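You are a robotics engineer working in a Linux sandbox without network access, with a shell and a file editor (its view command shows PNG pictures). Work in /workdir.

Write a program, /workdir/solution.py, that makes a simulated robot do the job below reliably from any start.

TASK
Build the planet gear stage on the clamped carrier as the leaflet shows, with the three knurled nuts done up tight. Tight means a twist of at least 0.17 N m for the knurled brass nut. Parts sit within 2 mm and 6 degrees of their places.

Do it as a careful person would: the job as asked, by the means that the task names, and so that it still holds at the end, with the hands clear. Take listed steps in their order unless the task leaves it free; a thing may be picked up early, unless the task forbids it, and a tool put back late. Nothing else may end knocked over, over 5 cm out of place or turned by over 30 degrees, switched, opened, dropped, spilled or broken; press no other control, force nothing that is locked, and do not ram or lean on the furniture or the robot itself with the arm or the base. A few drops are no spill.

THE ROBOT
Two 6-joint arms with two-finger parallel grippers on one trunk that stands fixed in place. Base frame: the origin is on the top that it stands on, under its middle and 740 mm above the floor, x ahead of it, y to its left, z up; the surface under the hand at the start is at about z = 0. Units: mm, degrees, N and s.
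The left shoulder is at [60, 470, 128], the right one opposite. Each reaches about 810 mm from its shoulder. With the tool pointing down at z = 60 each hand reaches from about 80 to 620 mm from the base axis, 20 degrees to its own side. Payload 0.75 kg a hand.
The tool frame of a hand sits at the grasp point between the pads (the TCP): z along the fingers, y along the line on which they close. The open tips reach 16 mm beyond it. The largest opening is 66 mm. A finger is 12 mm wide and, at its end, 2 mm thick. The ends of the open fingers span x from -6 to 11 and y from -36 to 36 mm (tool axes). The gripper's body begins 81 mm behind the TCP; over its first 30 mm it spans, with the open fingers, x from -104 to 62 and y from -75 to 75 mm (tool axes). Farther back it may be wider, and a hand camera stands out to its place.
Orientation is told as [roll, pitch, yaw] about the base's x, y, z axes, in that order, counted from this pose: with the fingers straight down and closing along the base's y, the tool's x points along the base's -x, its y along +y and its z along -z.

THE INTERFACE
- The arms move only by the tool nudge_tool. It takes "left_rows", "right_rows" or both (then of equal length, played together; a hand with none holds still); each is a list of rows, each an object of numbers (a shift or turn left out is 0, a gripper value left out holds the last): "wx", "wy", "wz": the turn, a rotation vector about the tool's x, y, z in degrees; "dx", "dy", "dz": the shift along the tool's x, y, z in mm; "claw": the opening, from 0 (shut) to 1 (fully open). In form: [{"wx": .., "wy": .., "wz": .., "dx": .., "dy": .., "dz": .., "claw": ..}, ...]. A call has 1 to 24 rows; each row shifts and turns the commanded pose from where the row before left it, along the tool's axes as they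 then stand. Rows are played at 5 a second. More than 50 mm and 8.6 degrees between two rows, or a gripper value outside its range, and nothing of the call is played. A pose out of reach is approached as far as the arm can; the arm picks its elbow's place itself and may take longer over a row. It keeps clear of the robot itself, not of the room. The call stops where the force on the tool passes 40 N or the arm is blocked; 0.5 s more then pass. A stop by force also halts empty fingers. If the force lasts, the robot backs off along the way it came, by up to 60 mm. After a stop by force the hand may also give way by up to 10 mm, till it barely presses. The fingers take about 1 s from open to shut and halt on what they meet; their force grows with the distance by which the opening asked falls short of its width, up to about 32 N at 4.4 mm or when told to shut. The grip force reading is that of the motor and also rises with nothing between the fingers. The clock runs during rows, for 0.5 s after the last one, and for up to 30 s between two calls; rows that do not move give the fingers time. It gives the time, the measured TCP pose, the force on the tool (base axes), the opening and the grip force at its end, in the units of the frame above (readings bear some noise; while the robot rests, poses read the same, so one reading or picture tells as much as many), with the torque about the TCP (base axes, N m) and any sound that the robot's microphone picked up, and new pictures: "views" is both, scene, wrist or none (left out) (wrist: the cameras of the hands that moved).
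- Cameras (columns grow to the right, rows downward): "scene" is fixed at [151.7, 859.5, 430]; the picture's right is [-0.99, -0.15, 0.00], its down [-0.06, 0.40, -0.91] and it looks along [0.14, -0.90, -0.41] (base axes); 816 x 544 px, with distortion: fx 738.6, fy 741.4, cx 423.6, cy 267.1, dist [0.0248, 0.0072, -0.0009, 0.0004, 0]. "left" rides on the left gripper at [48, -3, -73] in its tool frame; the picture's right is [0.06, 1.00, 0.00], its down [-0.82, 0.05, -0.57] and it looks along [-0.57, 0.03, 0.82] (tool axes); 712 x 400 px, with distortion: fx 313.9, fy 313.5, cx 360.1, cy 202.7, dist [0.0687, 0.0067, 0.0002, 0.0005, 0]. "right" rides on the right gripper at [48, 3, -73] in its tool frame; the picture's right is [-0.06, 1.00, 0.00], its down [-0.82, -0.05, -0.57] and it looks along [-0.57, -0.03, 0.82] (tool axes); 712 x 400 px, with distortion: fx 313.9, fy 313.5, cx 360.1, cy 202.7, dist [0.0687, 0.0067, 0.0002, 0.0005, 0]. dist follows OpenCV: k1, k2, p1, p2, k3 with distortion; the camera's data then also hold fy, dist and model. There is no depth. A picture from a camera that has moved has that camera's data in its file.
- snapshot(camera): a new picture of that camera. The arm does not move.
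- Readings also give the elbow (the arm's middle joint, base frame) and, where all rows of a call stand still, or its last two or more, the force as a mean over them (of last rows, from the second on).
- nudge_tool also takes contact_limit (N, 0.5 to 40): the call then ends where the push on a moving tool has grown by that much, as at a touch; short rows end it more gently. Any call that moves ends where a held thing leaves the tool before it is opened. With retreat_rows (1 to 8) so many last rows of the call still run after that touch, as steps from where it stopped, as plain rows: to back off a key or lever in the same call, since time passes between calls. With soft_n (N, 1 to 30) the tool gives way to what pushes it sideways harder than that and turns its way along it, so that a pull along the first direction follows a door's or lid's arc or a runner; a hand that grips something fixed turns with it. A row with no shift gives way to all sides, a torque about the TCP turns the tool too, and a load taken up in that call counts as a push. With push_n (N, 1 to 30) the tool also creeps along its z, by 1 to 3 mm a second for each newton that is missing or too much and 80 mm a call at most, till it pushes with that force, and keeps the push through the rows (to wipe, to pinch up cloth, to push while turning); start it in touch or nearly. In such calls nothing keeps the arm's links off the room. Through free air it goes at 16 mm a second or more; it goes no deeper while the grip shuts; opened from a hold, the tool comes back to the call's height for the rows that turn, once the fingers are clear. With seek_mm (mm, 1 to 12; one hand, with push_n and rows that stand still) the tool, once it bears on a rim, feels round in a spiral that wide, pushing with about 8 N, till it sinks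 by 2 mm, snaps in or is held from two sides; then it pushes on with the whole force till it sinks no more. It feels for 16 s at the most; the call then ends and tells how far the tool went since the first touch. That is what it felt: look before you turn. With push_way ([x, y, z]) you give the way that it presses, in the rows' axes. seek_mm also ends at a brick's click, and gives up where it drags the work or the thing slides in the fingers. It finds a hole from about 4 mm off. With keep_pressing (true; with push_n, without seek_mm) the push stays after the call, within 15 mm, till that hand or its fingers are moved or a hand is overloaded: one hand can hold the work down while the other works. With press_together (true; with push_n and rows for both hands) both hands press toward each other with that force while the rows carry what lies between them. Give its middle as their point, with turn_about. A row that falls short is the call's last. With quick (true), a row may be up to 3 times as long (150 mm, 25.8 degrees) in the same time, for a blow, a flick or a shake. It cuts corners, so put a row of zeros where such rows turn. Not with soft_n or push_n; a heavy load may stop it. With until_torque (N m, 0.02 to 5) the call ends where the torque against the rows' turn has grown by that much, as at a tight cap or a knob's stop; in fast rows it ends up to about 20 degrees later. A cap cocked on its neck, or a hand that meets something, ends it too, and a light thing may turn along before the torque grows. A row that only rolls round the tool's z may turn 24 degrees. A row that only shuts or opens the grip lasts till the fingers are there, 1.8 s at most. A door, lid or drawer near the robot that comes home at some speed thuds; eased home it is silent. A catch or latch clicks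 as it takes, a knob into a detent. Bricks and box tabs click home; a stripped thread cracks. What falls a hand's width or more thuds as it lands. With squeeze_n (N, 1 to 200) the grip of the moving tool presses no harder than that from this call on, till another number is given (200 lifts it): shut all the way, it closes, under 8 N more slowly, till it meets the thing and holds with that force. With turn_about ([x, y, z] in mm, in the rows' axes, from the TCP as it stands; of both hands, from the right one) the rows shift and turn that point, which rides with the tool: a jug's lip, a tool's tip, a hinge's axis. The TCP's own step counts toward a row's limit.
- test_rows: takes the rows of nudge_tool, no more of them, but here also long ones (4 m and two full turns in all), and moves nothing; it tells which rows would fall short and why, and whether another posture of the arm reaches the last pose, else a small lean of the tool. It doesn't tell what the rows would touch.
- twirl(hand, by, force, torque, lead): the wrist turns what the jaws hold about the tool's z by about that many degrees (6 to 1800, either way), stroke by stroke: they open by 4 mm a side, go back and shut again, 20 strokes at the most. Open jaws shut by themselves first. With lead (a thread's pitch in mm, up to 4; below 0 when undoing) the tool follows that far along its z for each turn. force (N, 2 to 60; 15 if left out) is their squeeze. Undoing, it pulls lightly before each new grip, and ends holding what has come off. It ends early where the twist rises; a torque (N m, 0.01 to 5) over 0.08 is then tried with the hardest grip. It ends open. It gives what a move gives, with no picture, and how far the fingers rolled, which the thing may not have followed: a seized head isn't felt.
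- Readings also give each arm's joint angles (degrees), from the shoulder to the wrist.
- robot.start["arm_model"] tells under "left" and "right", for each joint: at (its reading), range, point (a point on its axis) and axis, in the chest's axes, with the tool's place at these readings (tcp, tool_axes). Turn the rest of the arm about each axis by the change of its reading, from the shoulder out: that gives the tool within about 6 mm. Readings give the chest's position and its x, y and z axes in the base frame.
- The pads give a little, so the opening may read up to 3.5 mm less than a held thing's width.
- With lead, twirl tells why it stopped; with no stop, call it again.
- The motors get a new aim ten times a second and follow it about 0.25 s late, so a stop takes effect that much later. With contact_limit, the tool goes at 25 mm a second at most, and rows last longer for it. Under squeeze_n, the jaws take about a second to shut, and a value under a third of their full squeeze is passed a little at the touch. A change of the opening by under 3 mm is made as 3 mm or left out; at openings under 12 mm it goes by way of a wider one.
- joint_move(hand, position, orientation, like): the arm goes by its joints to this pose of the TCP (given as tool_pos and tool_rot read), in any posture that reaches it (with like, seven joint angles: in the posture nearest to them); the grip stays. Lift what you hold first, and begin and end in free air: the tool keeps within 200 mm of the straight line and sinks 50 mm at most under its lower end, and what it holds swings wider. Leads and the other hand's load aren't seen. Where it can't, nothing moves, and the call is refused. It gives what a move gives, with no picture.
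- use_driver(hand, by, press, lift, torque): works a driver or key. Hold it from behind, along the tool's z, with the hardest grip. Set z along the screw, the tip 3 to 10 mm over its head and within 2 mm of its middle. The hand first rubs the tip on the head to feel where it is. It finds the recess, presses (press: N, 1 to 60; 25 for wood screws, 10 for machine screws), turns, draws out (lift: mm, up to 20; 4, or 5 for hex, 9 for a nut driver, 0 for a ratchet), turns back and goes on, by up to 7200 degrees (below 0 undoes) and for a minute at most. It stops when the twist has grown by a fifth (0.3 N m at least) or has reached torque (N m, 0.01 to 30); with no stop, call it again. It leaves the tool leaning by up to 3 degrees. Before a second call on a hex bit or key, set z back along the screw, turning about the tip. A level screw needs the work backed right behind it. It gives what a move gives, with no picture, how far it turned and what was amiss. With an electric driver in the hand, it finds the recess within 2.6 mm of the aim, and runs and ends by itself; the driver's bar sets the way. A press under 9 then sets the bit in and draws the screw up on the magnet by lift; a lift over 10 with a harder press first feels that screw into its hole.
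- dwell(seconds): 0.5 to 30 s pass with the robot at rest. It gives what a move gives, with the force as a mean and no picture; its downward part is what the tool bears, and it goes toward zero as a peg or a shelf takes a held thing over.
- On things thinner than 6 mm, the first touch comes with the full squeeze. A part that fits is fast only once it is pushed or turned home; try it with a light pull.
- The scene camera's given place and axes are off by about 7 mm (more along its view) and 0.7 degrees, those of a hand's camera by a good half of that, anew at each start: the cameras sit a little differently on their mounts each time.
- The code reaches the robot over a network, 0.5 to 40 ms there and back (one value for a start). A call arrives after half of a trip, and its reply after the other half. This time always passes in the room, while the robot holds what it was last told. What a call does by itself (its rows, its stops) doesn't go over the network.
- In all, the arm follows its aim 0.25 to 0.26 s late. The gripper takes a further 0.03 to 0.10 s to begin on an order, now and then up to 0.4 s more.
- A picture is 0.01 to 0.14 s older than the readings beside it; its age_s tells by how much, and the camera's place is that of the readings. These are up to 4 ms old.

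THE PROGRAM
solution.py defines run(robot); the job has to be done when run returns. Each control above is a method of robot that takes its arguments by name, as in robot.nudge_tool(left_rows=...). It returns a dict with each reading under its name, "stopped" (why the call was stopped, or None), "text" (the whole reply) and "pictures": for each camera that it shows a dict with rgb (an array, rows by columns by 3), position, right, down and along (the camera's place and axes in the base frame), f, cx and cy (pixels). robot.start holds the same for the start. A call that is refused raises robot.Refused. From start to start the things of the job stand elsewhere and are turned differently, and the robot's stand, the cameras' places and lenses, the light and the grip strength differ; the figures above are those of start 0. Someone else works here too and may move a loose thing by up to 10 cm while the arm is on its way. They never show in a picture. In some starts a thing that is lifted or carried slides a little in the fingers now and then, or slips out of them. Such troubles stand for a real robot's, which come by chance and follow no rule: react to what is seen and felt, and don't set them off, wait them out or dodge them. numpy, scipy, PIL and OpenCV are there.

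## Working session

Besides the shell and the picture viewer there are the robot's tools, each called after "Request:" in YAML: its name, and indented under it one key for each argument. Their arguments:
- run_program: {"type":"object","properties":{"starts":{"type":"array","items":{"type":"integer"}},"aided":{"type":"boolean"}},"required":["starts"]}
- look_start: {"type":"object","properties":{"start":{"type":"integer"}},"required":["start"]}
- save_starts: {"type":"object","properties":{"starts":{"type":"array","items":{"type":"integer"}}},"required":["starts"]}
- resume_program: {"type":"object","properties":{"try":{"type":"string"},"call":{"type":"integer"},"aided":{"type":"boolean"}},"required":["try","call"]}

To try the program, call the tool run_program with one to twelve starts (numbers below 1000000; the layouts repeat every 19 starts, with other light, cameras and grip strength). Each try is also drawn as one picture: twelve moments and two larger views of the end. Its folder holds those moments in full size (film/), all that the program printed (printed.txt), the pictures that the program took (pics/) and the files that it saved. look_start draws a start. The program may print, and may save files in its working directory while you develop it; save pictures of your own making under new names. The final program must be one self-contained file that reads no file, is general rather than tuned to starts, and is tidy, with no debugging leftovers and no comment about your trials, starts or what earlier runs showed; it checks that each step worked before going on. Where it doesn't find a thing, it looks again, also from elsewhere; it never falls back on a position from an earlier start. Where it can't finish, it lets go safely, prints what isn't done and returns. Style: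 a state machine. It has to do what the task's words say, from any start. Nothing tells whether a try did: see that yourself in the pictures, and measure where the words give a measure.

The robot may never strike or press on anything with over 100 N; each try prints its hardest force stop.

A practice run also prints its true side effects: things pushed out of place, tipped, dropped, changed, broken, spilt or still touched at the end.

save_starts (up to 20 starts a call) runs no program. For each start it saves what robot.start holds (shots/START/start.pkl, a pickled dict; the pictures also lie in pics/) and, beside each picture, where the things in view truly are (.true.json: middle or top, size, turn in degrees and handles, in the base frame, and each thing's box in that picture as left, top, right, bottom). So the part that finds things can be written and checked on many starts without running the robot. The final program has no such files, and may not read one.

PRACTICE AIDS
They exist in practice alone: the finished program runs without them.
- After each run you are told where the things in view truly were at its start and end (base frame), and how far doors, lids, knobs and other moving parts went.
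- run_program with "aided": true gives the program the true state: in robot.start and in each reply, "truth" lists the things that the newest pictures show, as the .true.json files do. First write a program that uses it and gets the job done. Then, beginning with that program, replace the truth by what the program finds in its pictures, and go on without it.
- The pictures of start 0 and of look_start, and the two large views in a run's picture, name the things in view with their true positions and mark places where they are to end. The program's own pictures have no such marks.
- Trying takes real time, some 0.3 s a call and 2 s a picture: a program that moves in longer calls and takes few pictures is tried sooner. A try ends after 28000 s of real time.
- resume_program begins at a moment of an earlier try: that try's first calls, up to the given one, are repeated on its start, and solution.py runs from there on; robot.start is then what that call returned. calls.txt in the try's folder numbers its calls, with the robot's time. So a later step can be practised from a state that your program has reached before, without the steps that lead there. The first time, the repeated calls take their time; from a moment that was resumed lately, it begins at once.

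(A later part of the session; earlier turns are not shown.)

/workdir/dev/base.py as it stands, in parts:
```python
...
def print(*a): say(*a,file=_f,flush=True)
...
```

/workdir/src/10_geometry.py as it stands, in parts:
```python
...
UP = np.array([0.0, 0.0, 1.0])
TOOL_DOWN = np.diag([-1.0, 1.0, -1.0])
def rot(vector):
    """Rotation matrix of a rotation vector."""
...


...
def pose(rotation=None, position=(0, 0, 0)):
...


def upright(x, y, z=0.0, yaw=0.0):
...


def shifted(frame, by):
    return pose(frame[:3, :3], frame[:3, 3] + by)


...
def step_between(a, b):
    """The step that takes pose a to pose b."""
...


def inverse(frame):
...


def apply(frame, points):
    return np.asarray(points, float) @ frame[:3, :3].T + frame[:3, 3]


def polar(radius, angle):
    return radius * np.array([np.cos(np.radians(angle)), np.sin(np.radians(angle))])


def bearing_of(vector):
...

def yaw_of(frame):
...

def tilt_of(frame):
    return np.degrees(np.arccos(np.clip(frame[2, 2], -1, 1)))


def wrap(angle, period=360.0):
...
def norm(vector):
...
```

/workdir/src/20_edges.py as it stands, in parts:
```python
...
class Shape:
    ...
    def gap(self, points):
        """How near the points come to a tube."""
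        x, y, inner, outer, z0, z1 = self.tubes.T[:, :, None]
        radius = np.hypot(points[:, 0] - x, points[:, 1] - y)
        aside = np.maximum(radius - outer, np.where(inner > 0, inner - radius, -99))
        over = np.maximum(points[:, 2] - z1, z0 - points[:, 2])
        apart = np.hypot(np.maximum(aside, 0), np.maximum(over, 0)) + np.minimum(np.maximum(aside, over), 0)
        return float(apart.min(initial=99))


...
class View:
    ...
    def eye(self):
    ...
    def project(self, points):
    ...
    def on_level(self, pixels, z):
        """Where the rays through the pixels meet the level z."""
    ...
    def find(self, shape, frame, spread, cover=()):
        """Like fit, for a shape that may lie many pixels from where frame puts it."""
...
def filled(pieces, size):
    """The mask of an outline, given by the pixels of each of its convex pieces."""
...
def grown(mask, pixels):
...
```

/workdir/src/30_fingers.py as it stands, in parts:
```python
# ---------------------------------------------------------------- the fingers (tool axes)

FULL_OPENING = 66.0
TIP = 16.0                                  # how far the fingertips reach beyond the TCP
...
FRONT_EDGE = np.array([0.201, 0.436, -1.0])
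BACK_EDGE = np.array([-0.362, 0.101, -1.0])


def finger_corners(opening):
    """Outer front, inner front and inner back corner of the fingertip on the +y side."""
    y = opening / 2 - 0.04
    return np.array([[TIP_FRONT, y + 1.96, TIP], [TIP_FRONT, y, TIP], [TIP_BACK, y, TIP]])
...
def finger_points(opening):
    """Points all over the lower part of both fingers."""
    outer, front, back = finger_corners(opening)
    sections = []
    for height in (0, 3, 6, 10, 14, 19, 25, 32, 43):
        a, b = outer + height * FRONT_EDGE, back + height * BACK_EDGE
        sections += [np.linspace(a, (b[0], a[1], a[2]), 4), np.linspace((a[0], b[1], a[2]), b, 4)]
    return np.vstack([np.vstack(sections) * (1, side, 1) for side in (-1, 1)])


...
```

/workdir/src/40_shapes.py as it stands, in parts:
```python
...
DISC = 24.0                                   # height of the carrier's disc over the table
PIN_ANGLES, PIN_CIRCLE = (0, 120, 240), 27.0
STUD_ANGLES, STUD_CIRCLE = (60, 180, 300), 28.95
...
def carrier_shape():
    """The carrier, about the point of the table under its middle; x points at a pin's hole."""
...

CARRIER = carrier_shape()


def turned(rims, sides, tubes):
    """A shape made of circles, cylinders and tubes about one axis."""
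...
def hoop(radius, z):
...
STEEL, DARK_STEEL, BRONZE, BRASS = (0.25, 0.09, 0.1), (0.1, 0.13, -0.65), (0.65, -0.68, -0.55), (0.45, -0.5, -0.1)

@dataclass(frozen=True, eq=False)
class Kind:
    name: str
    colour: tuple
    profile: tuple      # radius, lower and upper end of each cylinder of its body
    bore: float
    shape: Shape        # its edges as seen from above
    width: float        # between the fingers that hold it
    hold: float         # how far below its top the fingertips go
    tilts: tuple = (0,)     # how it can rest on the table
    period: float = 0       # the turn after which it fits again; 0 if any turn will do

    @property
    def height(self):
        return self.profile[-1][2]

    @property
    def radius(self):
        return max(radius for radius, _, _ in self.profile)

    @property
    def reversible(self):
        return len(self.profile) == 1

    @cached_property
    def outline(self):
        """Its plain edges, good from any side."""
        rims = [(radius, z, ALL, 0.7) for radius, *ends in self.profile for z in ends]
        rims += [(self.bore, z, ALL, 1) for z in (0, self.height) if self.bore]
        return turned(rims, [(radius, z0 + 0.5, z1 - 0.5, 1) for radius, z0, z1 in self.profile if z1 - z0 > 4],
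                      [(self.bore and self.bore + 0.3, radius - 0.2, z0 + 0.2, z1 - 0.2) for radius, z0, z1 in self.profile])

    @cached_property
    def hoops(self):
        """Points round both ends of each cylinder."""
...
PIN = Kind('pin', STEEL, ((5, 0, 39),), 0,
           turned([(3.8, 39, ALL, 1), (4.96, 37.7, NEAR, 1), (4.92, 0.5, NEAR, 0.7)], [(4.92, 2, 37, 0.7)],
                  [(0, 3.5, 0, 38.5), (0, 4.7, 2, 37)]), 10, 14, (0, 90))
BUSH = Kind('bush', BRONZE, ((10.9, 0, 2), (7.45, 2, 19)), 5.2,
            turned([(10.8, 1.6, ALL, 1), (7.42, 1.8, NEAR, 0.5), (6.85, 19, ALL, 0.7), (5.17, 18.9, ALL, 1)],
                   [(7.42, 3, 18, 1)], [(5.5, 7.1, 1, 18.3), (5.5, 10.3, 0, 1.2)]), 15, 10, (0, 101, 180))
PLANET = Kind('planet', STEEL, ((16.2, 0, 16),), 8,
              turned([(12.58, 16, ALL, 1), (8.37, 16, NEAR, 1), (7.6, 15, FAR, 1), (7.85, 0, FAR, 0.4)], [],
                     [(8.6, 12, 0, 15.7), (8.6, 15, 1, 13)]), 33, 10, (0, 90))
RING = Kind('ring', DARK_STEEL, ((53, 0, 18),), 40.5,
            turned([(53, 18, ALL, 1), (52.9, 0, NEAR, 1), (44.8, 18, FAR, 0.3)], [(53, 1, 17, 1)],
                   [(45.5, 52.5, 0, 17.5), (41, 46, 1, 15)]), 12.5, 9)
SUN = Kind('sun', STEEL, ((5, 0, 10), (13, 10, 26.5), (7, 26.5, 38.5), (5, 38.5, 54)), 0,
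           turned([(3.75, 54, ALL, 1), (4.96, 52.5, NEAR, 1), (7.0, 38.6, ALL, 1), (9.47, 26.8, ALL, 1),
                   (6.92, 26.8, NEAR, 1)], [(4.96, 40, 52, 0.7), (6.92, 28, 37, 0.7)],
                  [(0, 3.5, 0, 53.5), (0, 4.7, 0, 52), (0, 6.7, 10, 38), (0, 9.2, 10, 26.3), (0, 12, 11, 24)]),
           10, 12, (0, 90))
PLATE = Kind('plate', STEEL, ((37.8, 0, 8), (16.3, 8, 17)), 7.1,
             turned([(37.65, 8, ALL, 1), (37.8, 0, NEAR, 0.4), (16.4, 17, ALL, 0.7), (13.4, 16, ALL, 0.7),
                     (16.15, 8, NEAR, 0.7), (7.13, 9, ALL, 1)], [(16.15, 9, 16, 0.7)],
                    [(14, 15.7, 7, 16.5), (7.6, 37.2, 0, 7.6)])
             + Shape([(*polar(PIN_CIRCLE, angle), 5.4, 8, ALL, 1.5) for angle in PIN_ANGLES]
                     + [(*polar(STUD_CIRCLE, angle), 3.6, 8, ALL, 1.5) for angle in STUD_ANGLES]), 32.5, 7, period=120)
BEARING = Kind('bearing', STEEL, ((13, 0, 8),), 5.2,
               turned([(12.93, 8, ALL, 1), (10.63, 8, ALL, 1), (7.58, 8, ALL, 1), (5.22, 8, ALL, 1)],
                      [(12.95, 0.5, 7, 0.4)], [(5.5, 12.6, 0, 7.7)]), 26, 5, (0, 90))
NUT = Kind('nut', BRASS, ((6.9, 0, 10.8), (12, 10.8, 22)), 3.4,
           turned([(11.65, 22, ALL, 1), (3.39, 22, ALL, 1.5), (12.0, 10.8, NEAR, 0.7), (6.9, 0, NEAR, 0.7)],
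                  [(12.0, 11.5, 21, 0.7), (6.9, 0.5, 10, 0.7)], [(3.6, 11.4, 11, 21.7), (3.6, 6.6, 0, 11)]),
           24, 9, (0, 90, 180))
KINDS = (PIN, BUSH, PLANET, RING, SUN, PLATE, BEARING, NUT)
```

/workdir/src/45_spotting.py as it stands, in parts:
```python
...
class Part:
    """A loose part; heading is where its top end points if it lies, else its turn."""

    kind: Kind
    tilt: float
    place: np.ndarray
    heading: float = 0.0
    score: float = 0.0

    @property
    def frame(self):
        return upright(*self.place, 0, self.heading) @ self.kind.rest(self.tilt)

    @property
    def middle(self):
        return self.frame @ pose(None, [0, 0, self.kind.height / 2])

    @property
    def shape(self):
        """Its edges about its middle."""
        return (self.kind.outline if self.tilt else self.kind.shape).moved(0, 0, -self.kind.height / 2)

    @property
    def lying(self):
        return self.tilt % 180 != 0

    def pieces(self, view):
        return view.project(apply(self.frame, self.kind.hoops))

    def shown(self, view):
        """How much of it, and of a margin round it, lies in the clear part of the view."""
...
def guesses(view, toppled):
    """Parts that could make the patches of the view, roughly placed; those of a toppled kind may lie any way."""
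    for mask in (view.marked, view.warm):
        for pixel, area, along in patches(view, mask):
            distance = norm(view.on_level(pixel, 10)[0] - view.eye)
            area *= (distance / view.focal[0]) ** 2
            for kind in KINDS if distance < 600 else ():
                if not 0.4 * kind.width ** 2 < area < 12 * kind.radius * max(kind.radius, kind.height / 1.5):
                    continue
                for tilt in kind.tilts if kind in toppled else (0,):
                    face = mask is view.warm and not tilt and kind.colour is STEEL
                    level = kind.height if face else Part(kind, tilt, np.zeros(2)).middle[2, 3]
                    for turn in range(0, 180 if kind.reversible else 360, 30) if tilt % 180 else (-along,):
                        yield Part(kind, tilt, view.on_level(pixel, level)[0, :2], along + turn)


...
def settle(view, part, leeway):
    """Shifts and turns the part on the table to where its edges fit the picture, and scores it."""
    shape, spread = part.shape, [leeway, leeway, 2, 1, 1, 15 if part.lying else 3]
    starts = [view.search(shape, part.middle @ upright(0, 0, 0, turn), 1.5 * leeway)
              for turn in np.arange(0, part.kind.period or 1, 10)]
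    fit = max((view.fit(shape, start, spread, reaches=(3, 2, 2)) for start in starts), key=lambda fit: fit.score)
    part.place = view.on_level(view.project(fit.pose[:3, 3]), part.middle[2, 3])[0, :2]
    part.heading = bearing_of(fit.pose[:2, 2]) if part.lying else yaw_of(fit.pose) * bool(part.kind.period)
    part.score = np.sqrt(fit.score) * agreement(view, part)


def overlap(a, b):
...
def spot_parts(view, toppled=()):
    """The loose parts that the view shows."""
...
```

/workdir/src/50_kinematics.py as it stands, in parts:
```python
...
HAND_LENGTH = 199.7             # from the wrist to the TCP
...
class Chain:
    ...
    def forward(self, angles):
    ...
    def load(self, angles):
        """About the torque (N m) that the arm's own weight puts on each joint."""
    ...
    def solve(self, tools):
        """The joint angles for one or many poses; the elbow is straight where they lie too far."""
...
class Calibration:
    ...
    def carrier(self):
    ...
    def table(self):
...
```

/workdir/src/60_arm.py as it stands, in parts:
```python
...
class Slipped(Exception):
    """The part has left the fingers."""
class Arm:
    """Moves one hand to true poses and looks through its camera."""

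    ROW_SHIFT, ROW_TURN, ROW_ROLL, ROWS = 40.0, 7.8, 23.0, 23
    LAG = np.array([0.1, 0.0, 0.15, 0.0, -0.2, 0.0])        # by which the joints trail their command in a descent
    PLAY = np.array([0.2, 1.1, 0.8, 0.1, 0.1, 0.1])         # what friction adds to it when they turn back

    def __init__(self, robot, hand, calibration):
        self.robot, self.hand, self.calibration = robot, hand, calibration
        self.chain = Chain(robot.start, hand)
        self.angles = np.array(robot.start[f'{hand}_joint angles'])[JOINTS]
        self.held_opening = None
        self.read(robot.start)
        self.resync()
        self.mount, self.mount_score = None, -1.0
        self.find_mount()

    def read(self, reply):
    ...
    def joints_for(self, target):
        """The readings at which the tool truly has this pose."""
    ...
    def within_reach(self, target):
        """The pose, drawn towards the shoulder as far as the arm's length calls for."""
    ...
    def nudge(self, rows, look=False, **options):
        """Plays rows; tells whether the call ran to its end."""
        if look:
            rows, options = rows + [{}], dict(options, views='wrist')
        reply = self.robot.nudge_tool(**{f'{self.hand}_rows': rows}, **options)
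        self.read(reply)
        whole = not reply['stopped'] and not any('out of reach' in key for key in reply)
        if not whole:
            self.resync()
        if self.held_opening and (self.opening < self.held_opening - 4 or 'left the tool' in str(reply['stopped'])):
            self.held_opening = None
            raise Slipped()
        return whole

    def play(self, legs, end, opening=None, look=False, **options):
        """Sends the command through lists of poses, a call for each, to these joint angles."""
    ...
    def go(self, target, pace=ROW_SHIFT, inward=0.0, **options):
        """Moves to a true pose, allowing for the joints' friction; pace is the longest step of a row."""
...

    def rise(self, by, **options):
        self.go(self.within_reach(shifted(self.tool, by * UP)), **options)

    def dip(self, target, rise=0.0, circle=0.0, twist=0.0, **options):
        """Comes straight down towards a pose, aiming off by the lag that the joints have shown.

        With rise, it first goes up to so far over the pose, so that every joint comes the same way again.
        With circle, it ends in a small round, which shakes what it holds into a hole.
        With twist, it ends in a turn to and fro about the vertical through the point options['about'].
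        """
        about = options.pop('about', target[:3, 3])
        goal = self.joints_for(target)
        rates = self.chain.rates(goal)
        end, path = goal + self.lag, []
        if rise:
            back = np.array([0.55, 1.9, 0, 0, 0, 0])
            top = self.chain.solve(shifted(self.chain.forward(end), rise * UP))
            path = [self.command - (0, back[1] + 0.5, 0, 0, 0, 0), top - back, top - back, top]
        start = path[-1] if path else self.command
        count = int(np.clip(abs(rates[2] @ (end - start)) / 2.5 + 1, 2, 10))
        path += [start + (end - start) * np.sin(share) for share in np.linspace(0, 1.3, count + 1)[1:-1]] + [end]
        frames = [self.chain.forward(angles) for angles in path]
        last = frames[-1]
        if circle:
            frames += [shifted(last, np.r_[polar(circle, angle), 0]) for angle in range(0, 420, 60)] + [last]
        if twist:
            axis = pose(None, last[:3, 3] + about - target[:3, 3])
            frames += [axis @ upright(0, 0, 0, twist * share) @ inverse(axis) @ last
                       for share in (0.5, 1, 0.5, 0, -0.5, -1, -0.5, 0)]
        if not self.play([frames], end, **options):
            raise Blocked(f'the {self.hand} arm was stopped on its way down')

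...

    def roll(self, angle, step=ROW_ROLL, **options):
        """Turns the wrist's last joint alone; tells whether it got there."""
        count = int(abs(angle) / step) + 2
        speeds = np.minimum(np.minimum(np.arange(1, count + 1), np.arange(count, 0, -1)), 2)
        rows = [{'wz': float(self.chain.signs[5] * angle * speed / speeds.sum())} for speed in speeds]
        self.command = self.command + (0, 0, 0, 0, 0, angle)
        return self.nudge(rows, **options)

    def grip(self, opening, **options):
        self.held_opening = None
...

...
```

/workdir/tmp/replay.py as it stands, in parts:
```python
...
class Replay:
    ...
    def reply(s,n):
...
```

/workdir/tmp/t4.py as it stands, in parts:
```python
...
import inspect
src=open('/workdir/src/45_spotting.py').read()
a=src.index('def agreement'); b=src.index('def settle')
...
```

```bash
cd /workdir; git init -q 2>/dev/null; rm -f src/65_plan.py
cat > src/00_head.py <<'E'
"""Builds the planet gear stage on the clamped carrier."""

from dataclasses import dataclass, replace
from enum import Enum, auto
from functools import cached_property

import cv2
import numpy as np
from scipy.spatial.transform import Rotation

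E
python - <<'E'
p='src/20_edges.py'; s=open(p).read()
s=s.replace('''        """How near the points come to a tube."""
        x, y, inner, outer, z0, z1 = self.tubes.T[:, :, None]
        radius = np.hypot(points[:, 0] - x, points[:, 1] - y)
        aside = np.maximum(radius - outer, np.where(inner > 0, inner - radius, -99))
        over = np.maximum(points[:, 2] - z1, z0 - points[:, 2])
        apart = np.hypot(np.maximum(aside, 0), np.maximum(over, 0)) + np.minimum(np.maximum(aside, over), 0)
        return float(apart.min(initial=99))
''','''        """How near each point comes to a tube."""
        gap = np.full(points.shape[:-1], np.inf)
        for x, y, inner, outer, z0, z1 in self.tubes:
            radius = np.hypot(points[..., 0] - x, points[..., 1] - y)
            aside = np.maximum(radius - outer, inner - radius) if inner else radius - outer
            over = np.maximum(points[..., 2] - z1, z0 - points[..., 2])
            gap = np.minimum(gap, np.hypot(aside.clip(0), over.clip(0)) + np.minimum(np.maximum(aside, over), 0))
        return gap
''')
open(p,'w').write(s)

p='src/10_geometry.py'; s=open(p).read()
s=s.replace('''def shifted(frame, by):
    return pose(frame[:3, :3], frame[:3, 3] + by)
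''','''def shifted(frames, by):
    """One or many poses, shifted in the outer axes."""
    out = np.array(frames, float)
    out[..., :3, 3] += by
    return out


def spun(frame, angle, about):
    """The pose after a turn about the vertical through a point."""
    return upright(*about[:2], 0, angle) @ shifted(frame, -np.r_[about[:2], 0])
''')
s=s.replace('''def apply(frame, points):
    return np.asarray(points, float) @ frame[:3, :3].T + frame[:3, 3]
''','''def apply(frame, points):
    return np.asarray(points, float) @ frame[:3, :3].T + frame[:3, 3]


def apply_all(frames, points):
    """The points as each of many poses carries them."""
    return points @ np.swapaxes(frames[..., :3, :3], -1, -2) + frames[..., None, :3, 3]
''')
s=s.replace('''def tilt_of(frame):
    return np.degrees(np.arccos(np.clip(frame[2, 2], -1, 1)))
''','''def tilt_of(frames):
    return np.degrees(np.arccos(np.clip(frames[..., 2, 2], -1, 1)))


def lean_of(tools):
    return 180 - tilt_of(tools)
''')
open(p,'w').write(s)

p='src/30_fingers.py'; s=open(p).read()
s=s.replace("# ---------------------------------------------------------------- the fingers (tool axes)","# ---------------------------------------------------------------- the gripper (tool axes)")
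s=s.replace('''BACK_EDGE = np.array([-0.362, 0.101, -1.0])
''','''BACK_EDGE = np.array([-0.362, 0.101, -1.0])
BODY = np.array([(x, y * side, z) for side in (-1, 1) for x, y, z in (
    (62, 15, -70), (62, 20, -100), (40, 25, -70), (25, 45, -65), (25, 75, -65), (0, 75, -65), (-30, 75, -65),
    (-30, 45, -65), (-55, 25, -85), (-80, 25, -88), (-104, 25, -88), (-104, 25, -135), (-30, 75, -105),
    (25, 75, -105), (40, 30, -150), (-50, 30, -150), (35, 40, -200), (-35, 40, -200))], float)
''')
s=s.replace('''    for height in (0, 3, 6, 10, 14, 19, 25, 32, 43):
        a, b = outer + height * FRONT_EDGE, back + height * BACK_EDGE
        sections += [np.linspace(a, (b[0], a[1], a[2]), 4), np.linspace((a[0], b[1], a[2]), b, 4)]
''','''    for height in (0, 5, 11, 18, 26, 35, 46, 60):
        a, b = outer + height * FRONT_EDGE, back + height * BACK_EDGE
        sections += [np.linspace(a, (b[0], a[1], a[2]), 3), np.linspace((a[0], b[1], a[2]), b, 3)]
''').replace('"""Points all over the lower part of both fingers."""','"""Points all over both fingers."""')
open(p,'w').write(s)

p='src/40_shapes.py'; s=open(p).read()
s=s.replace('''CARRIER = carrier_shape()
''','''CARRIER = carrier_shape()
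BASE = np.array([63.0, 91.0])                 # half the size of the carrier's base plate
STAGE_TOP = DISC + 58                         # nothing on the carrier rises above this
''')
s=s.replace('''    hold: float         # how far below its top the fingertips go
''','''    hold: float         # how far below its top the fingertips go
    straddle: float     # the opening at which the fingertips can press on its top
''')
s=s.replace("10, 14, (0, 90))","10, 14, 0, (0, 90))").replace("15, 10, (0, 101, 180))","15, 10, 12, (0, 101, 180))").replace("33, 10, (0, 90))","33, 10, 19, (0, 90))").replace("12.5, 9)","12.5, 9, 0)").replace("10, 12, (0, 90))","10, 12, 0, (0, 90))").replace("32.5, 7, period=120)","32.5, 7, 27, period=120)").replace("26, 5, (0, 90))","26, 5, 17, (0, 90))").replace("24, 9, (0, 90, 180))","24, 9, 12, (0, 90, 180))")
s=s.rstrip('\n')+'''


@dataclass(frozen=True, eq=False)
class Slot:
    """A part's place on the carrier; heights are those of the part's foot over the table."""

    kind: Kind
    place: tuple
    seat: float
    entry: float        # where it first meets a close fit
    loose: float        # where the fingers let go of it

    @property
    def clear(self):
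        """Where it hangs over all that is on the carrier."""
        return max(self.entry + 16, DISC + 48)

    def frame(self, carrier, height, turn=0.0):
        return carrier @ upright(*self.place, height, turn)


def leaflet():
    """The slots in the order of the leaflet's steps."""
    pins = [tuple(polar(PIN_CIRCLE, angle)) for angle in PIN_ANGLES]
    studs = [tuple(polar(STUD_CIRCLE, angle)) for angle in STUD_ANGLES]
    steps = [(PIN, pins, -12, 0, -10), (BUSH, pins, 0, 27.5, 3), (PLANET, pins, 2, 19, 5), (RING, [(0, 0)], 0, 18, 9),
             (SUN, [(0, 0)], -10, 7, -8), (PLATE, [(0, 0)], 20, 39, 22), (BEARING, [(0, 0)], 29.5, 44, 34.5),
             (NUT, studs, 28, 39, 35)]
    return [Slot(kind, place, *(DISC + height for height in heights))
            for kind, places, *heights in steps for place in places]


'''
open(p,'w').write(s)

p='src/45_spotting.py'; s=open(p).read()
s=s.replace('''    def pieces(self, view):''','''    @property
    def period(self):
        """The change of heading after which it is the same again; 0 if any will do."""
        return (180 if self.kind.reversible else 360) if self.lying else self.kind.period

    def face(self, frame):
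        """Takes its heading from a pose in which it was seen."""
        if self.period:
            self.heading += wrap(bearing_of(frame[:2, 2 * self.lying]) - self.heading, self.period)

    def pieces(self, view):''')
s=s.replace('''    part.heading = bearing_of(fit.pose[:2, 2]) if part.lying else yaw_of(fit.pose) * bool(part.kind.period)
''','''    part.face(fit.pose)
''')
s=s.replace('''                    face = mask is view.warm and not tilt and kind.colour is STEEL
                    level = kind.height if face else Part(kind, tilt, np.zeros(2)).middle[2, 3]
                    for turn in range(0, 180 if kind.reversible else 360, 30) if tilt % 180 else (-along,):
                        yield Part(kind, tilt, view.on_level(pixel, level)[0, :2], along + turn)
''','''                    part = Part(kind, tilt, np.zeros(2))
                    top_face = mask is view.warm and not tilt and kind.colour is STEEL
                    place = view.on_level(pixel, kind.height if top_face else part.middle[2, 3])[0, :2]
                    for turn in range(0, part.period if part.lying else 1, 30):
                        yield replace(part, place=place, heading=along + turn)
''')
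open(p,'w').write(s)
E
cat > src/65_table.py <<'E'
# ---------------------------------------------------------------- the table

class Table:
    """What is known of the table: its loose parts, and how high other things rise on it."""

    CELL, CORNER, SIZE = 8.0, np.array([-200.0, -720.0]), (125, 181)
    LEVELS = (240, 190, 150, 115, 85, 60, 40, 25, 12, 0)
    DOUBT = 0.25        # what a view takes from a part's score; a view that shows the part adds its own

    def __init__(self, calibration):
        self.calibration = calibration
        self.parts = []
        self.toppled = set()        # the kinds of which a part may not stand upright
        self.cells = self.CORNER + self.CELL * np.moveaxis(np.indices(self.SIZE), 0, -1)
        self.heights = np.full(self.SIZE, 300.0)

    def take_in(self, view):
        """Adds what a view shows; gives the parts in it."""
        found = [part for part in spot_parts(view, self.toppled)
                 if norm(part.place - self.calibration.carrier[:2, 3]) > 60]
        self.carve(view, found)
        for part in self.parts:
            if part.shown(view) > 0.95 and norm(part.frame[:3, 3] - view.eye) < 520:
                part.score -= self.DOUBT
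        for part in found:
            known = next((other for other in self.parts
                          if other.kind is part.kind and other.tilt == part.tilt and overlap(other, part)), None)
            if known:
                known.place, known.score = (known.place + part.place) / 2, known.score + part.score
                known.face(part.frame)
            else:
                self.parts.append(replace(part, score=part.score - self.DOUBT))
        self.parts = [part for part in self.parts if part.score > 0]
        return found

    def carve(self, view, found):
        """Lowers the heights wherever the view shows the bare table, or known things, through them."""
        base = [(x * BASE[0], y * BASE[1], z) for x in (-1, 1) for y in (-1, 1) for z in (0, 12)]
        pieces = [piece for part in found for piece in part.pieces(view)]
        pieces.append(view.project(apply(self.calibration.carrier, base + hoop(40, STAGE_TOP))))
        blocked = grown(view.marked & ~grown(filled(pieces, view.free.shape), 8) | ~view.free, 4)
        for level in self.LEVELS:
            pixels = view.project(np.insert(self.cells, 2, level + 3, axis=-1).reshape(-1, 3))
            clear = view.shows(pixels)
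            clear[clear] = ~blocked[tuple(np.round(pixels[clear]).astype(int).T[::-1])]
            self.heights[clear.reshape(self.SIZE) & (self.heights > level)] = level

    def forget(self, part):
        self.parts = [other for other in self.parts if not overlap(other, part)]

    def credible(self, kind):
        """The parts of a kind that the views bear out, the surest first."""
        parts = [part for part in self.parts if part.kind is kind and part.score > 0.12
                 and not any(overlap(part, other) and other.score > part.score for other in self.parts)]
        return sorted(parts, key=lambda part: -part.score)

    def relief(self, without=None):
        """How high things rise over each cell, with the carrier and the loose parts."""
        heights = self.heights.copy()
        local = (self.cells - self.calibration.carrier[:2, 3]) @ self.calibration.carrier[:2, :2]
        radius = np.linalg.norm(local, axis=-1)
        stamps = [((abs(local) < BASE + 4).all(-1), DISC), (radius < 58, DISC + 28), (radius < 44, STAGE_TOP)]
        for part in self.parts:
            if not (without and overlap(part, without)):
                points = apply(part.frame, part.kind.hoops).reshape(-1, 3)
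                reach = np.linalg.norm(points[:, :2] - part.place, axis=1).max() + 5
                stamps.append((np.linalg.norm(self.cells - part.place, axis=-1) < reach, points[:, 2].max()))
        for cells, height in stamps:
            heights[cells] = np.maximum(heights[cells], height)
        return heights

    def under(self, relief, points):
        index = np.clip(np.round((points[..., :2] - self.CORNER) / self.CELL).astype(int), 0, np.array(self.SIZE) - 1)
        return relief[index[..., 0], index[..., 1]]

    def widened(self, relief, by):
        size = 2 * round(by / self.CELL) + 1
        return cv2.dilate(relief, cv2.getStructuringElement(cv2.MORPH_ELLIPSE, (size, size)))

    def crowding(self, relief, points):
        """How badly each set of points runs into things or comes near them."""
        cost = 0.0
        for heights, weight in ((relief, 3.0), (self.widened(relief, 16), 0.7)):
            depth = np.clip((self.under(heights, points) - points[..., 2]) / 8, 0, 1)
            cost = cost + weight * (depth.max(-1) + 8 * depth.mean(-1))
        return cost


def outlook(arm, azimuth, radius, roll):
    """A pose from which the hand's camera looks over the table; azimuth counts towards the other arm."""
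    azimuth *= -np.sign(arm.chain.shoulder[1])
    turn = rot([0, 0, azimuth + roll]) @ TOOL_DOWN @ rot([0, 12, 0])
    return pose(turn, np.r_[arm.chain.shoulder[:2] + polar(radius, azimuth), 440] + HAND_LENGTH * turn[:, 2])


class Survey:
    """Keeps track of where a thing may lie unseen, and picks the views that show most of that."""

    def __init__(self, arms):
        self.spots = np.array([(x, y, 10.0) for x in range(-60, 701, 20) for y in range(-600, 601, 20)])
        apart = np.min([np.linalg.norm(self.spots[:, :2] - arm.chain.shoulder[:2], axis=1) for arm in arms], 0)
        self.area = (apart > 120) & (apart < 700) & (np.linalg.norm(self.spots, axis=1) > 90)
        self.doubt = np.zeros(len(self.spots))
        self.outlooks = [entry for arm in arms for entry in self.outlooks_of(arm)]

    def outlooks_of(self, arm):
        view = arm.view()
        room = cv2.distanceTransform(np.pad(view.free, 1).astype(np.uint8), cv2.DIST_L2, 3)
        for tool in [outlook(arm, azimuth, radius, roll) for azimuth in (-15, 10, 35, 55, 72)
                     for radius in (130, 220, 310, 400, 480) for roll in (-70, 0, 70)]:
            if arm.margins(tool).min() > 2:
                view.camera = tool @ arm.mount
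                u, v = np.clip(np.round(view.project(self.spots)) + 1, 0, np.array(room.shape[::-1]) - 1).astype(int).T
                distance = np.linalg.norm(self.spots - view.eye, axis=1)
                margin = room[v, u] * distance / view.focal[0]
                yield arm, tool, 0.9 * np.clip(margin / 40, 0, 1) * np.clip((620 - distance) / 170, 0, 1)

    def suspect(self, everywhere, near=None, spread=70.0):
        self.doubt = everywhere * self.area
        if near is not None:
            self.doubt = self.doubt + 30 * np.exp(-(np.linalg.norm(self.spots[:, :2] - near[:2], axis=1) / spread) ** 2 / 2)

    @property
    def done(self):
        return self.doubt[self.area].mean() < 0.05

    def next_view(self, active):
        """The arm and the pose that show most for the time that it takes to get there."""
        def worth(entry):
            arm, tool, shows = entry
            step = step_between(arm.tool, tool)
            return shows @ self.doubt / (3 + max(norm(step[:3]) / 150, norm(step[3:]) / 35) + 10 * (arm is not active))

        arm, tool, shows = max(self.outlooks, key=worth)
        self.doubt = self.doubt * (1 - shows)
        return arm, tool


def locate_carrier(view):
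    """The carrier's rough pose, from its blue base plate, or None."""
    tint = view.tint
    blue = (tint[..., 1] > 0.2) & (tint[..., 1] - tint[..., 0] > 0.38) & (tint[..., 2] > -1.5) & view.free
    blue = cv2.morphologyEx(blue.astype(np.uint8), cv2.MORPH_OPEN, np.ones((3, 3)))
    count, labels, stats, _ = cv2.connectedComponentsWithStats(grown(blue, 12).astype(np.uint8))
    for label in 1 + np.argsort(-stats[1:, cv2.CC_STAT_AREA])[:3]:
        pixels = np.argwhere((labels == label) & (blue > 0))[::4, ::-1]
        if len(pixels) < 50:
            break
        middle, size, angle = cv2.minAreaRect(view.on_level(pixels, 10)[:, :2].astype(np.float32))
        yaw = wrap(angle + 90 * (size[0] > size[1]), 180)
        fit = max((view.find(CARRIER, upright(*middle, 0, turn), np.diag(np.square([12.0, 12, 8, 3, 3, 4])))
                   for turn in (0, yaw, yaw + 180)), key=lambda fit: fit.score)
        if fit.score > 0.35:
            return fit.pose
    return None


E
cat > src/70_plan.py <<'E'
# ---------------------------------------------------------------- choosing how to hold and move a part

CLEAR = 100.0           # height at which a hand and its load travel
RING_WALL = 46.6
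LEANS = np.arange(-52, 45, 4)       # about the line on which the fingers close; below 0 the camera's side is low


def grasp(kind, tilt, twist, lean):
    """The tool's pose in the frame of a part that rests with this tilt, as it takes it."""
    rest = kind.rest(tilt)
    if tilt % 180:
        point = apply(rest, [0, 0, kind.height - kind.hold / 2])
        point[2] = max(point[2] - 7, 1.0)
    else:
        point = np.array([0, RING_WALL * (kind is RING), kind.height - kind.hold])
    turn = rot([0, 0, twist]) @ TOOL_DOWN @ rot([0, lean, 0])
    lowest = 0.0 if kind is NUT and not lean else 3 - 4.5 * np.clip(lean / 30, -1, 1)
    return inverse(rest) @ pose(turn, point - turn @ [lowest, 0, TIP])


def grasps(kind, tilt):
    twists = range(0, 120, 20) if kind.period else (0, 180) if tilt or kind is RING else (0,)
    return np.array([grasp(kind, tilt, twist, lean) for twist in twists for lean in LEANS])


def headings(period, first=0.0):
    return first + np.arange(0, 360, period or 10)


def poses(part, turns):
    return np.array([replace(part, heading=heading).frame for heading in turns])


def free_runs(costs):
    """For each of the headings all round, through how many degrees it can go on clockwise."""
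    steps = np.stack([np.roll(np.isfinite(costs), by, axis=-1) for by in range(costs.shape[-1])])
    return 10.0 * (np.cumprod(steps, axis=0).sum(0) - 1).clip(0)


@dataclass
class Move:
    """A way to take a part and to bring it to its slot, or else to another resting place."""

    cost: float
    arm: Arm = None
    part: Part = None
    hold: np.ndarray = None     # the tool's pose in the part's frame
    turn: float = 0.0           # the part's turn on the carrier
    rest: Part = None


class Planner:
    """Weighs the ways in which the arms can hold things; a cost of 1 is a slight drawback."""

    EASE = np.array([6.0, 10, 25, 60, 20, 110])         # each joint is at ease this far from its limits
    WEIGHTS = np.array([1.0, 1, 2, 1, 1, 0.8])
    DETOUR = 3.0                                        # the cost of setting a part down and taking it anew

    def __init__(self, arms, table):
        self.arms, self.table = arms, table
        self.shunned = []       # the arms and poses with which something has failed

    def strain(self, arm, tools, lift):
        """How awkward each pose is for an arm that must come down to it from lift above; infinite if impossible."""
        margins = np.minimum(arm.margins(tools), arm.margins(shifted(tools, lift * UP)))
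        cost = np.clip(1 - margins / self.EASE, 0, 1) @ self.WEIGHTS
        high = np.delete(arm.margins(shifted(tools, CLEAR * UP)), 2, axis=-1)
        for other, tool in self.shunned:
            alike = np.clip(np.einsum('...ij,ij', tools[..., :3, :3], tool[:3, :3]) - 2, 0, 1) ** 5
            cost = cost + 3 * alike * (other is arm) * (np.linalg.norm(tools[..., :3, 3] - tool[:3, 3], axis=-1) < 60)
        return np.where(np.minimum(margins.min(-1), high.min(-1) + 1) > 1.5, cost, np.inf)

    def body_cost(self, tools, relief):
        points = shifted(tools, -8 * UP)
        points = apply_all(points, BODY)
        return np.where(points[..., 2].min(-1) > -5, self.table.crowding(relief, points), np.inf)

    def at_table(self, arm, part, turns, holds, relief):
        """The cost of holding a resting part, for each hold and each heading."""
        tools = poses(part, turns) @ holds[:, None]
        cost = self.strain(arm, tools, 40) + np.where(lean_of(tools) < 53, lean_of(tools) / 25, np.inf)
        tools = tools[np.isfinite(cost)]
        fingers = apply_all(shifted(tools, 2 * UP), finger_points(min(part.span + 20, FULL_OPENING)))
        cost[np.isfinite(cost)] += self.body_cost(tools, relief) + self.table.crowding(relief, fingers)
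        return cost

    def at_carrier(self, arm, slot, built, holds, height, relief):
        """The cost of holding a part at a height in its slot, for each hold and each heading."""
        local = np.array([slot.frame(np.eye(4), height, turn) for turn in headings(slot.kind.period)]) @ holds[:, None]
        tools = self.table.calibration.carrier @ local
        cost = self.strain(arm, tools, slot.clear - height) + np.where(lean_of(tools) < 37, lean_of(tools) / 8, np.inf)
        able = np.isfinite(cost)
        if able.any():
            room = built.gap(apply_all(local[able], finger_points(slot.kind.width + 6))).min(-1)
            short = min(room.max(), 6) - room
            cost[able] += self.body_cost(tools[able], relief) + short.clip(0) / 2 + 2 * np.minimum(short, 1.5 - room).clip(0)
        return cost

    def fetch(self, slot, built, parts, active):
        """The best move that brings one of the parts to the slot, or nearer to that."""
        holds, relief = grasps(slot.kind, 0), self.table.relief()
        placing = {arm: self.at_carrier(arm, slot, built, holds, slot.loose, relief) for arm in self.arms}
        if slot.kind is NUT:
            placing = {arm: cost + 60 / (free_runs(cost) + 10) for arm, cost in placing.items()}
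        best, picks = Move(np.inf), []
        for part in parts:
            holds, turns, relief = grasps(part.kind, part.tilt), headings(part.period, part.heading), self.table.relief(part)
            for arm in self.arms:
                picking = self.at_table(arm, part, turns, holds, relief) + 0.3 * (arm is not active)
                ways = [Move(costs.min(), arm, replace(part, heading=turns[costs.argmin()]), hold)
                        for costs, hold in zip(picking, holds)]
                picks.append([way for way in ways if np.isfinite(way.cost)])
                for way, costs in zip(ways, placing[arm] if not part.tilt else ()):
                    if way.cost + costs.min() < best.cost:
                        best = replace(way, cost=way.cost + costs.min(), turn=headings(part.period)[costs.argmin()])
        onward = {arm: cost.min() + self.DETOUR for arm, cost in placing.items()}
        for ways in picks:
            if ways and min(onward.values()) + min(way.cost for way in ways) < best.cost:
                best = min(best, self.shift(ways, onward), key=lambda move: move.cost)
        return best

    def shift(self, ways, onward):
        """The best move to a free spot of the table for a part that one arm holds in one of these ways.

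        onward is what it then costs each arm to bring the part from there to its slot.
        """
        arm, part, kind = ways[0].arm, ways[0].part, ways[0].part.kind
        holds, relief = np.array([way.hold for way in ways]), self.table.relief(part)
        spots = self.table.cells[::4, ::4][self.table.widened(relief, kind.radius + 40)[::4, ::4] < 20]
        over = np.array([pose(TOOL_DOWN, [*spot, 30]) for spot in spots]).reshape(-1, 4, 4)
        ease = {other: self.strain(other, over, 60) for other in self.arms}
        later = np.min([onward[other] + ease[other] for other in self.arms], 0) + np.linalg.norm(spots - part.place, axis=1) / 400
        lying = kind.tilts[1:2]
        askew = 0.4 * np.degrees(np.arctan2(kind.profile[0][0], kind.height / 2))
        best, tried = Move(np.inf), []
        for index in np.argsort(later + ease[arm]):
            if len(tried) == 8:
                break
            if any(norm(spots[index] - spot) < 60 for spot in tried):
                continue
            tried.append(spots[index])
            for tilt in lying if part.tilt == 180 else (0, askew, *lying) if part.tilt else (0,):
                rest, turns = Part(kind, tilt, spots[index]), headings(0)
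                cost = self.at_table(arm, rest, turns, holds, relief) + later[index] + 0.5 * (tilt == askew)
                cost += np.array([way.cost for way in ways])[:, None]
                if tilt in lying:
                    cost += 4 * self.DETOUR + self.at_table(arm, rest, turns, grasp(kind, tilt, 180, -44)[None], relief)
                way, turn = np.unravel_index(cost.argmin(), cost.shape)
                if cost.min() < best.cost:
                    best = replace(ways[way], cost=cost.min(), rest=replace(rest, heading=turns[turn]))
        return best

    def strokes(self, slot, built, active):
        """The best way to turn a nut on its stud, and how many degrees each stroke has."""
        best, span, holds = Move(np.inf), 0.0, grasps(NUT, 0)
        for arm in self.arms:
            costs = self.at_carrier(arm, slot, built, holds, slot.seat, self.table.relief())
            runs = free_runs(np.where(costs < costs.min(1, keepdims=True) + 5, costs, np.inf))
            for hold, cost, run in zip(holds, costs, runs):
                total = cost.min() + 500 / (run.max() + 1) + 0.5 * (arm is not active)
                if total < best.cost:
                    best, span = Move(total, arm, hold=hold, turn=headings(0)[run.argmax()]), run.max()
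        return best, span

    def inward(self, arm, target, points):
        """How far the arm should draw in on its way to a pose, for the sake of these points of the hand."""
        def cost(inward):
            tools = np.array(arm.path(arm.angles, arm.joints_for(target), inward, np.linspace(0, 1, 16)))
            past = np.clip(-arm.chain.margins(arm.chain.solve(tools)).min(), 0, 10)
            return self.table.crowding(relief, apply_all(tools, points)).sum() + 3 * past + inward / 100

        relief = self.table.relief()
        return min((0, 70, 150), key=cost)


E
python - <<'E'
p='/workdir/src/45_spotting.py'; s=open(p).read()
s=s.replace('''    @property
    def period(self):''','''    @property
    def span(self):
        """How wide the fingers must open to pass it."""
        return 2 * self.kind.radius if self.tilt else self.kind.width

    @property
    def period(self):''')
open(p,'w').write(s)

p='/workdir/src/60_arm.py'; s=open(p).read()
s=s.replace('''    def rise(self, by, **options):
        self.go(self.within_reach(shifted(self.tool, by * UP)), **options)
''','''    def rise(self, by, pace=25.0, **options):
        """Goes straight up as far as the arm's length allows, and from there on towards the shoulder."""
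        targets = np.array([shifted(self.tool, UP * height) for height in np.linspace(0, by, 11)])
        straight = np.cumprod(self.margins(targets)[:, 2] > 3).sum()
        if 2 < straight < len(targets):
            self.go(targets[straight - 1], pace)
        self.go(self.within_reach(targets[-1]), pace, **options)
''')
s=s.replace('''    def dip(self, target, rise=0.0, circle=0.0, twist=0.0, **options):''','''    def dip(self, target, rise=0.0, circle=0.0, twist=0.0, about=None, **options):''')
s=s.replace('''the vertical through the point options['about'].
        """
        about = options.pop('about', target[:3, 3])
''','''the vertical through the point about.
        """
''')
s=s.replace('''            axis = pose(None, last[:3, 3] + about - target[:3, 3])
            frames += [axis @ upright(0, 0, 0, twist * share) @ inverse(axis) @ last
                       for share in (0.5, 1, 0.5, 0, -0.5, -1, -0.5, 0)]
''','''            frames += [spun(last, twist * share, last[:3, 3] + about - target[:3, 3])
                       for share in (0.5, 1, 0.5, 0, -0.5, -1, -0.5, 0)]
''')
a=s.index("    def roll(self"); b=s.index("    def grip(self")
s=s[:a]+'''    def swing(self, angle, about, step, **options):
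        """Turns the tool about the vertical through a point, step degrees a row; tells whether it got there.

        A tool that points straight down only rolls, which leaves the other joints at rest.
        """
        rolls = lean_of(self.tool) < 3
        count = int(abs(angle) / min(step, self.ROW_ROLL if rolls else self.ROW_TURN / 1.3)) + 2
        speeds = np.minimum(np.minimum(np.arange(1, count + 1), np.arange(count, 0, -1)), 2)
        turns = angle * speeds / speeds.sum()
        if not rolls:
            trail = self.command - self.angles
            path = [self.joints_for(spun(self.tool, turn, about)) + trail for turn in np.cumsum(turns)]
            return self.play([[self.chain.forward(angles) for angles in path]], path[-1], **options)
        look = options.pop('look', False)
        self.command = self.command - (0, 0, 0, 0, 0, angle * self.chain.signs[5])
        batches = np.array_split(turns, count // self.ROWS + 1)
        return all(self.nudge([{'wz': float(-turn)} for turn in batch], look and batch is batches[-1], **options)
                   for batch in batches)

    def room_to_swing(self, about, way):
        """How many degrees the tool can turn about the vertical through a point; way is 1 or -1."""
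        turns = np.arange(3, 340, 3)
        margins = self.margins(np.array([spun(self.tool, way * turn, about) for turn in turns]))
        return 3.0 * np.cumprod(margins.min(-1) > 0.5).sum()

    @property
    def twist(self):
        """The torque (N m) with which what it holds resists a clockwise turn."""
        return float(-self.torque @ self.tool[:3, 2] / -self.tool[2, 2])

'''+s[b:]
s=s.replace('''        if self.held_opening and (self.opening < self.held_opening - 4 or 'left the tool' in str(reply['stopped'])):
            self.held_opening = None
            raise Slipped()''','''        if self.laden and (self.opening < self.EMPTY or 'left the tool' in str(reply['stopped'])):
            raise Slipped()''')
s=s.replace("        self.held_opening = None\n        self.read(robot.start)","        self.laden = False\n        self.read(robot.start)")
s=s.replace("        self.held_opening = None\n        self.nudge(","        self.laden = False\n        self.nudge(")
s=s.replace("    LAG = np","    EMPTY = 4.0         # shut fingers that stand wider than this hold something\n    LAG = np")
open(p,'w').write(s)
E
python - <<'E'
import pickle
L=pickle.load(open('/workdir/runs/011_start23/log.pkl','rb'))
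for n,k,o in L:
    r=k.get('right_rows')
    if r and len(r)==3 and r[0].get('wz')==3: print(o['t'],o['right_wrist_torque'],o['right_joint angles'][-1],o['right_opening'],o['right_grasp_force'])
E
```

```text
720.6 [-0.17, 0.19, 0.13] -103.0 22.0 33.1
721.7 [-0.03, 0.15, 0.16] -100.4 22.0 33.0
722.9 [-0.38, 0.24, 0.13] -97.5 22.0 32.5
724.0 [-0.09, 0.11, 0.13] -94.6 22.0 33.0
725.1 [-0.13, 0.13, 0.23] -92.0 22.0 32.8
726.2 [-0.27, 0.23, 0.22] -88.9 22.0 33.0
727.3 [-0.26, 0.24, 0.25] -86.2 22.0 32.9
728.4 [0.04, -0.08, 0.33] -83.5 22.4 32.2
858.4 [0.26, -0.1, -0.04] -105.7 0.0 23.4
859.5 [0.0, -0.15, 0.02] -103.1 0.0 23.8
860.6 [0.18, -0.27, 0.07] -100.0 0.0 23.8
861.8 [0.07, -0.24, 0.04] -97.1 0.0 23.6
862.9 [0.11, -0.23, 0.02] -94.2 0.0 23.5
864.0 [-0.11, 0.23, -0.02] -90.9 0.0 24.0
865.1 [-0.07, 0.18, 0.0] -88.3 0.0 23.8
866.2 [-0.09, 0.22, -0.04] -84.9 0.0 23.1
867.3 [0.28, -0.06, 0.01] -82.1 0.0 23.5
868.4 [0.06, 0.08, -0.04] -79.0 0.0 24.1
869.6 [0.24, -0.08, 0.0] -76.1 0.0 23.5
870.7 [-0.28, 0.09, 0.05] -73.1 0.0 23.8
871.8 [-0.29, 0.08, 0.03] -70.5 0.0 23.3
872.9 [-0.17, -0.02, 0.07] -67.2 0.0 23.3
```

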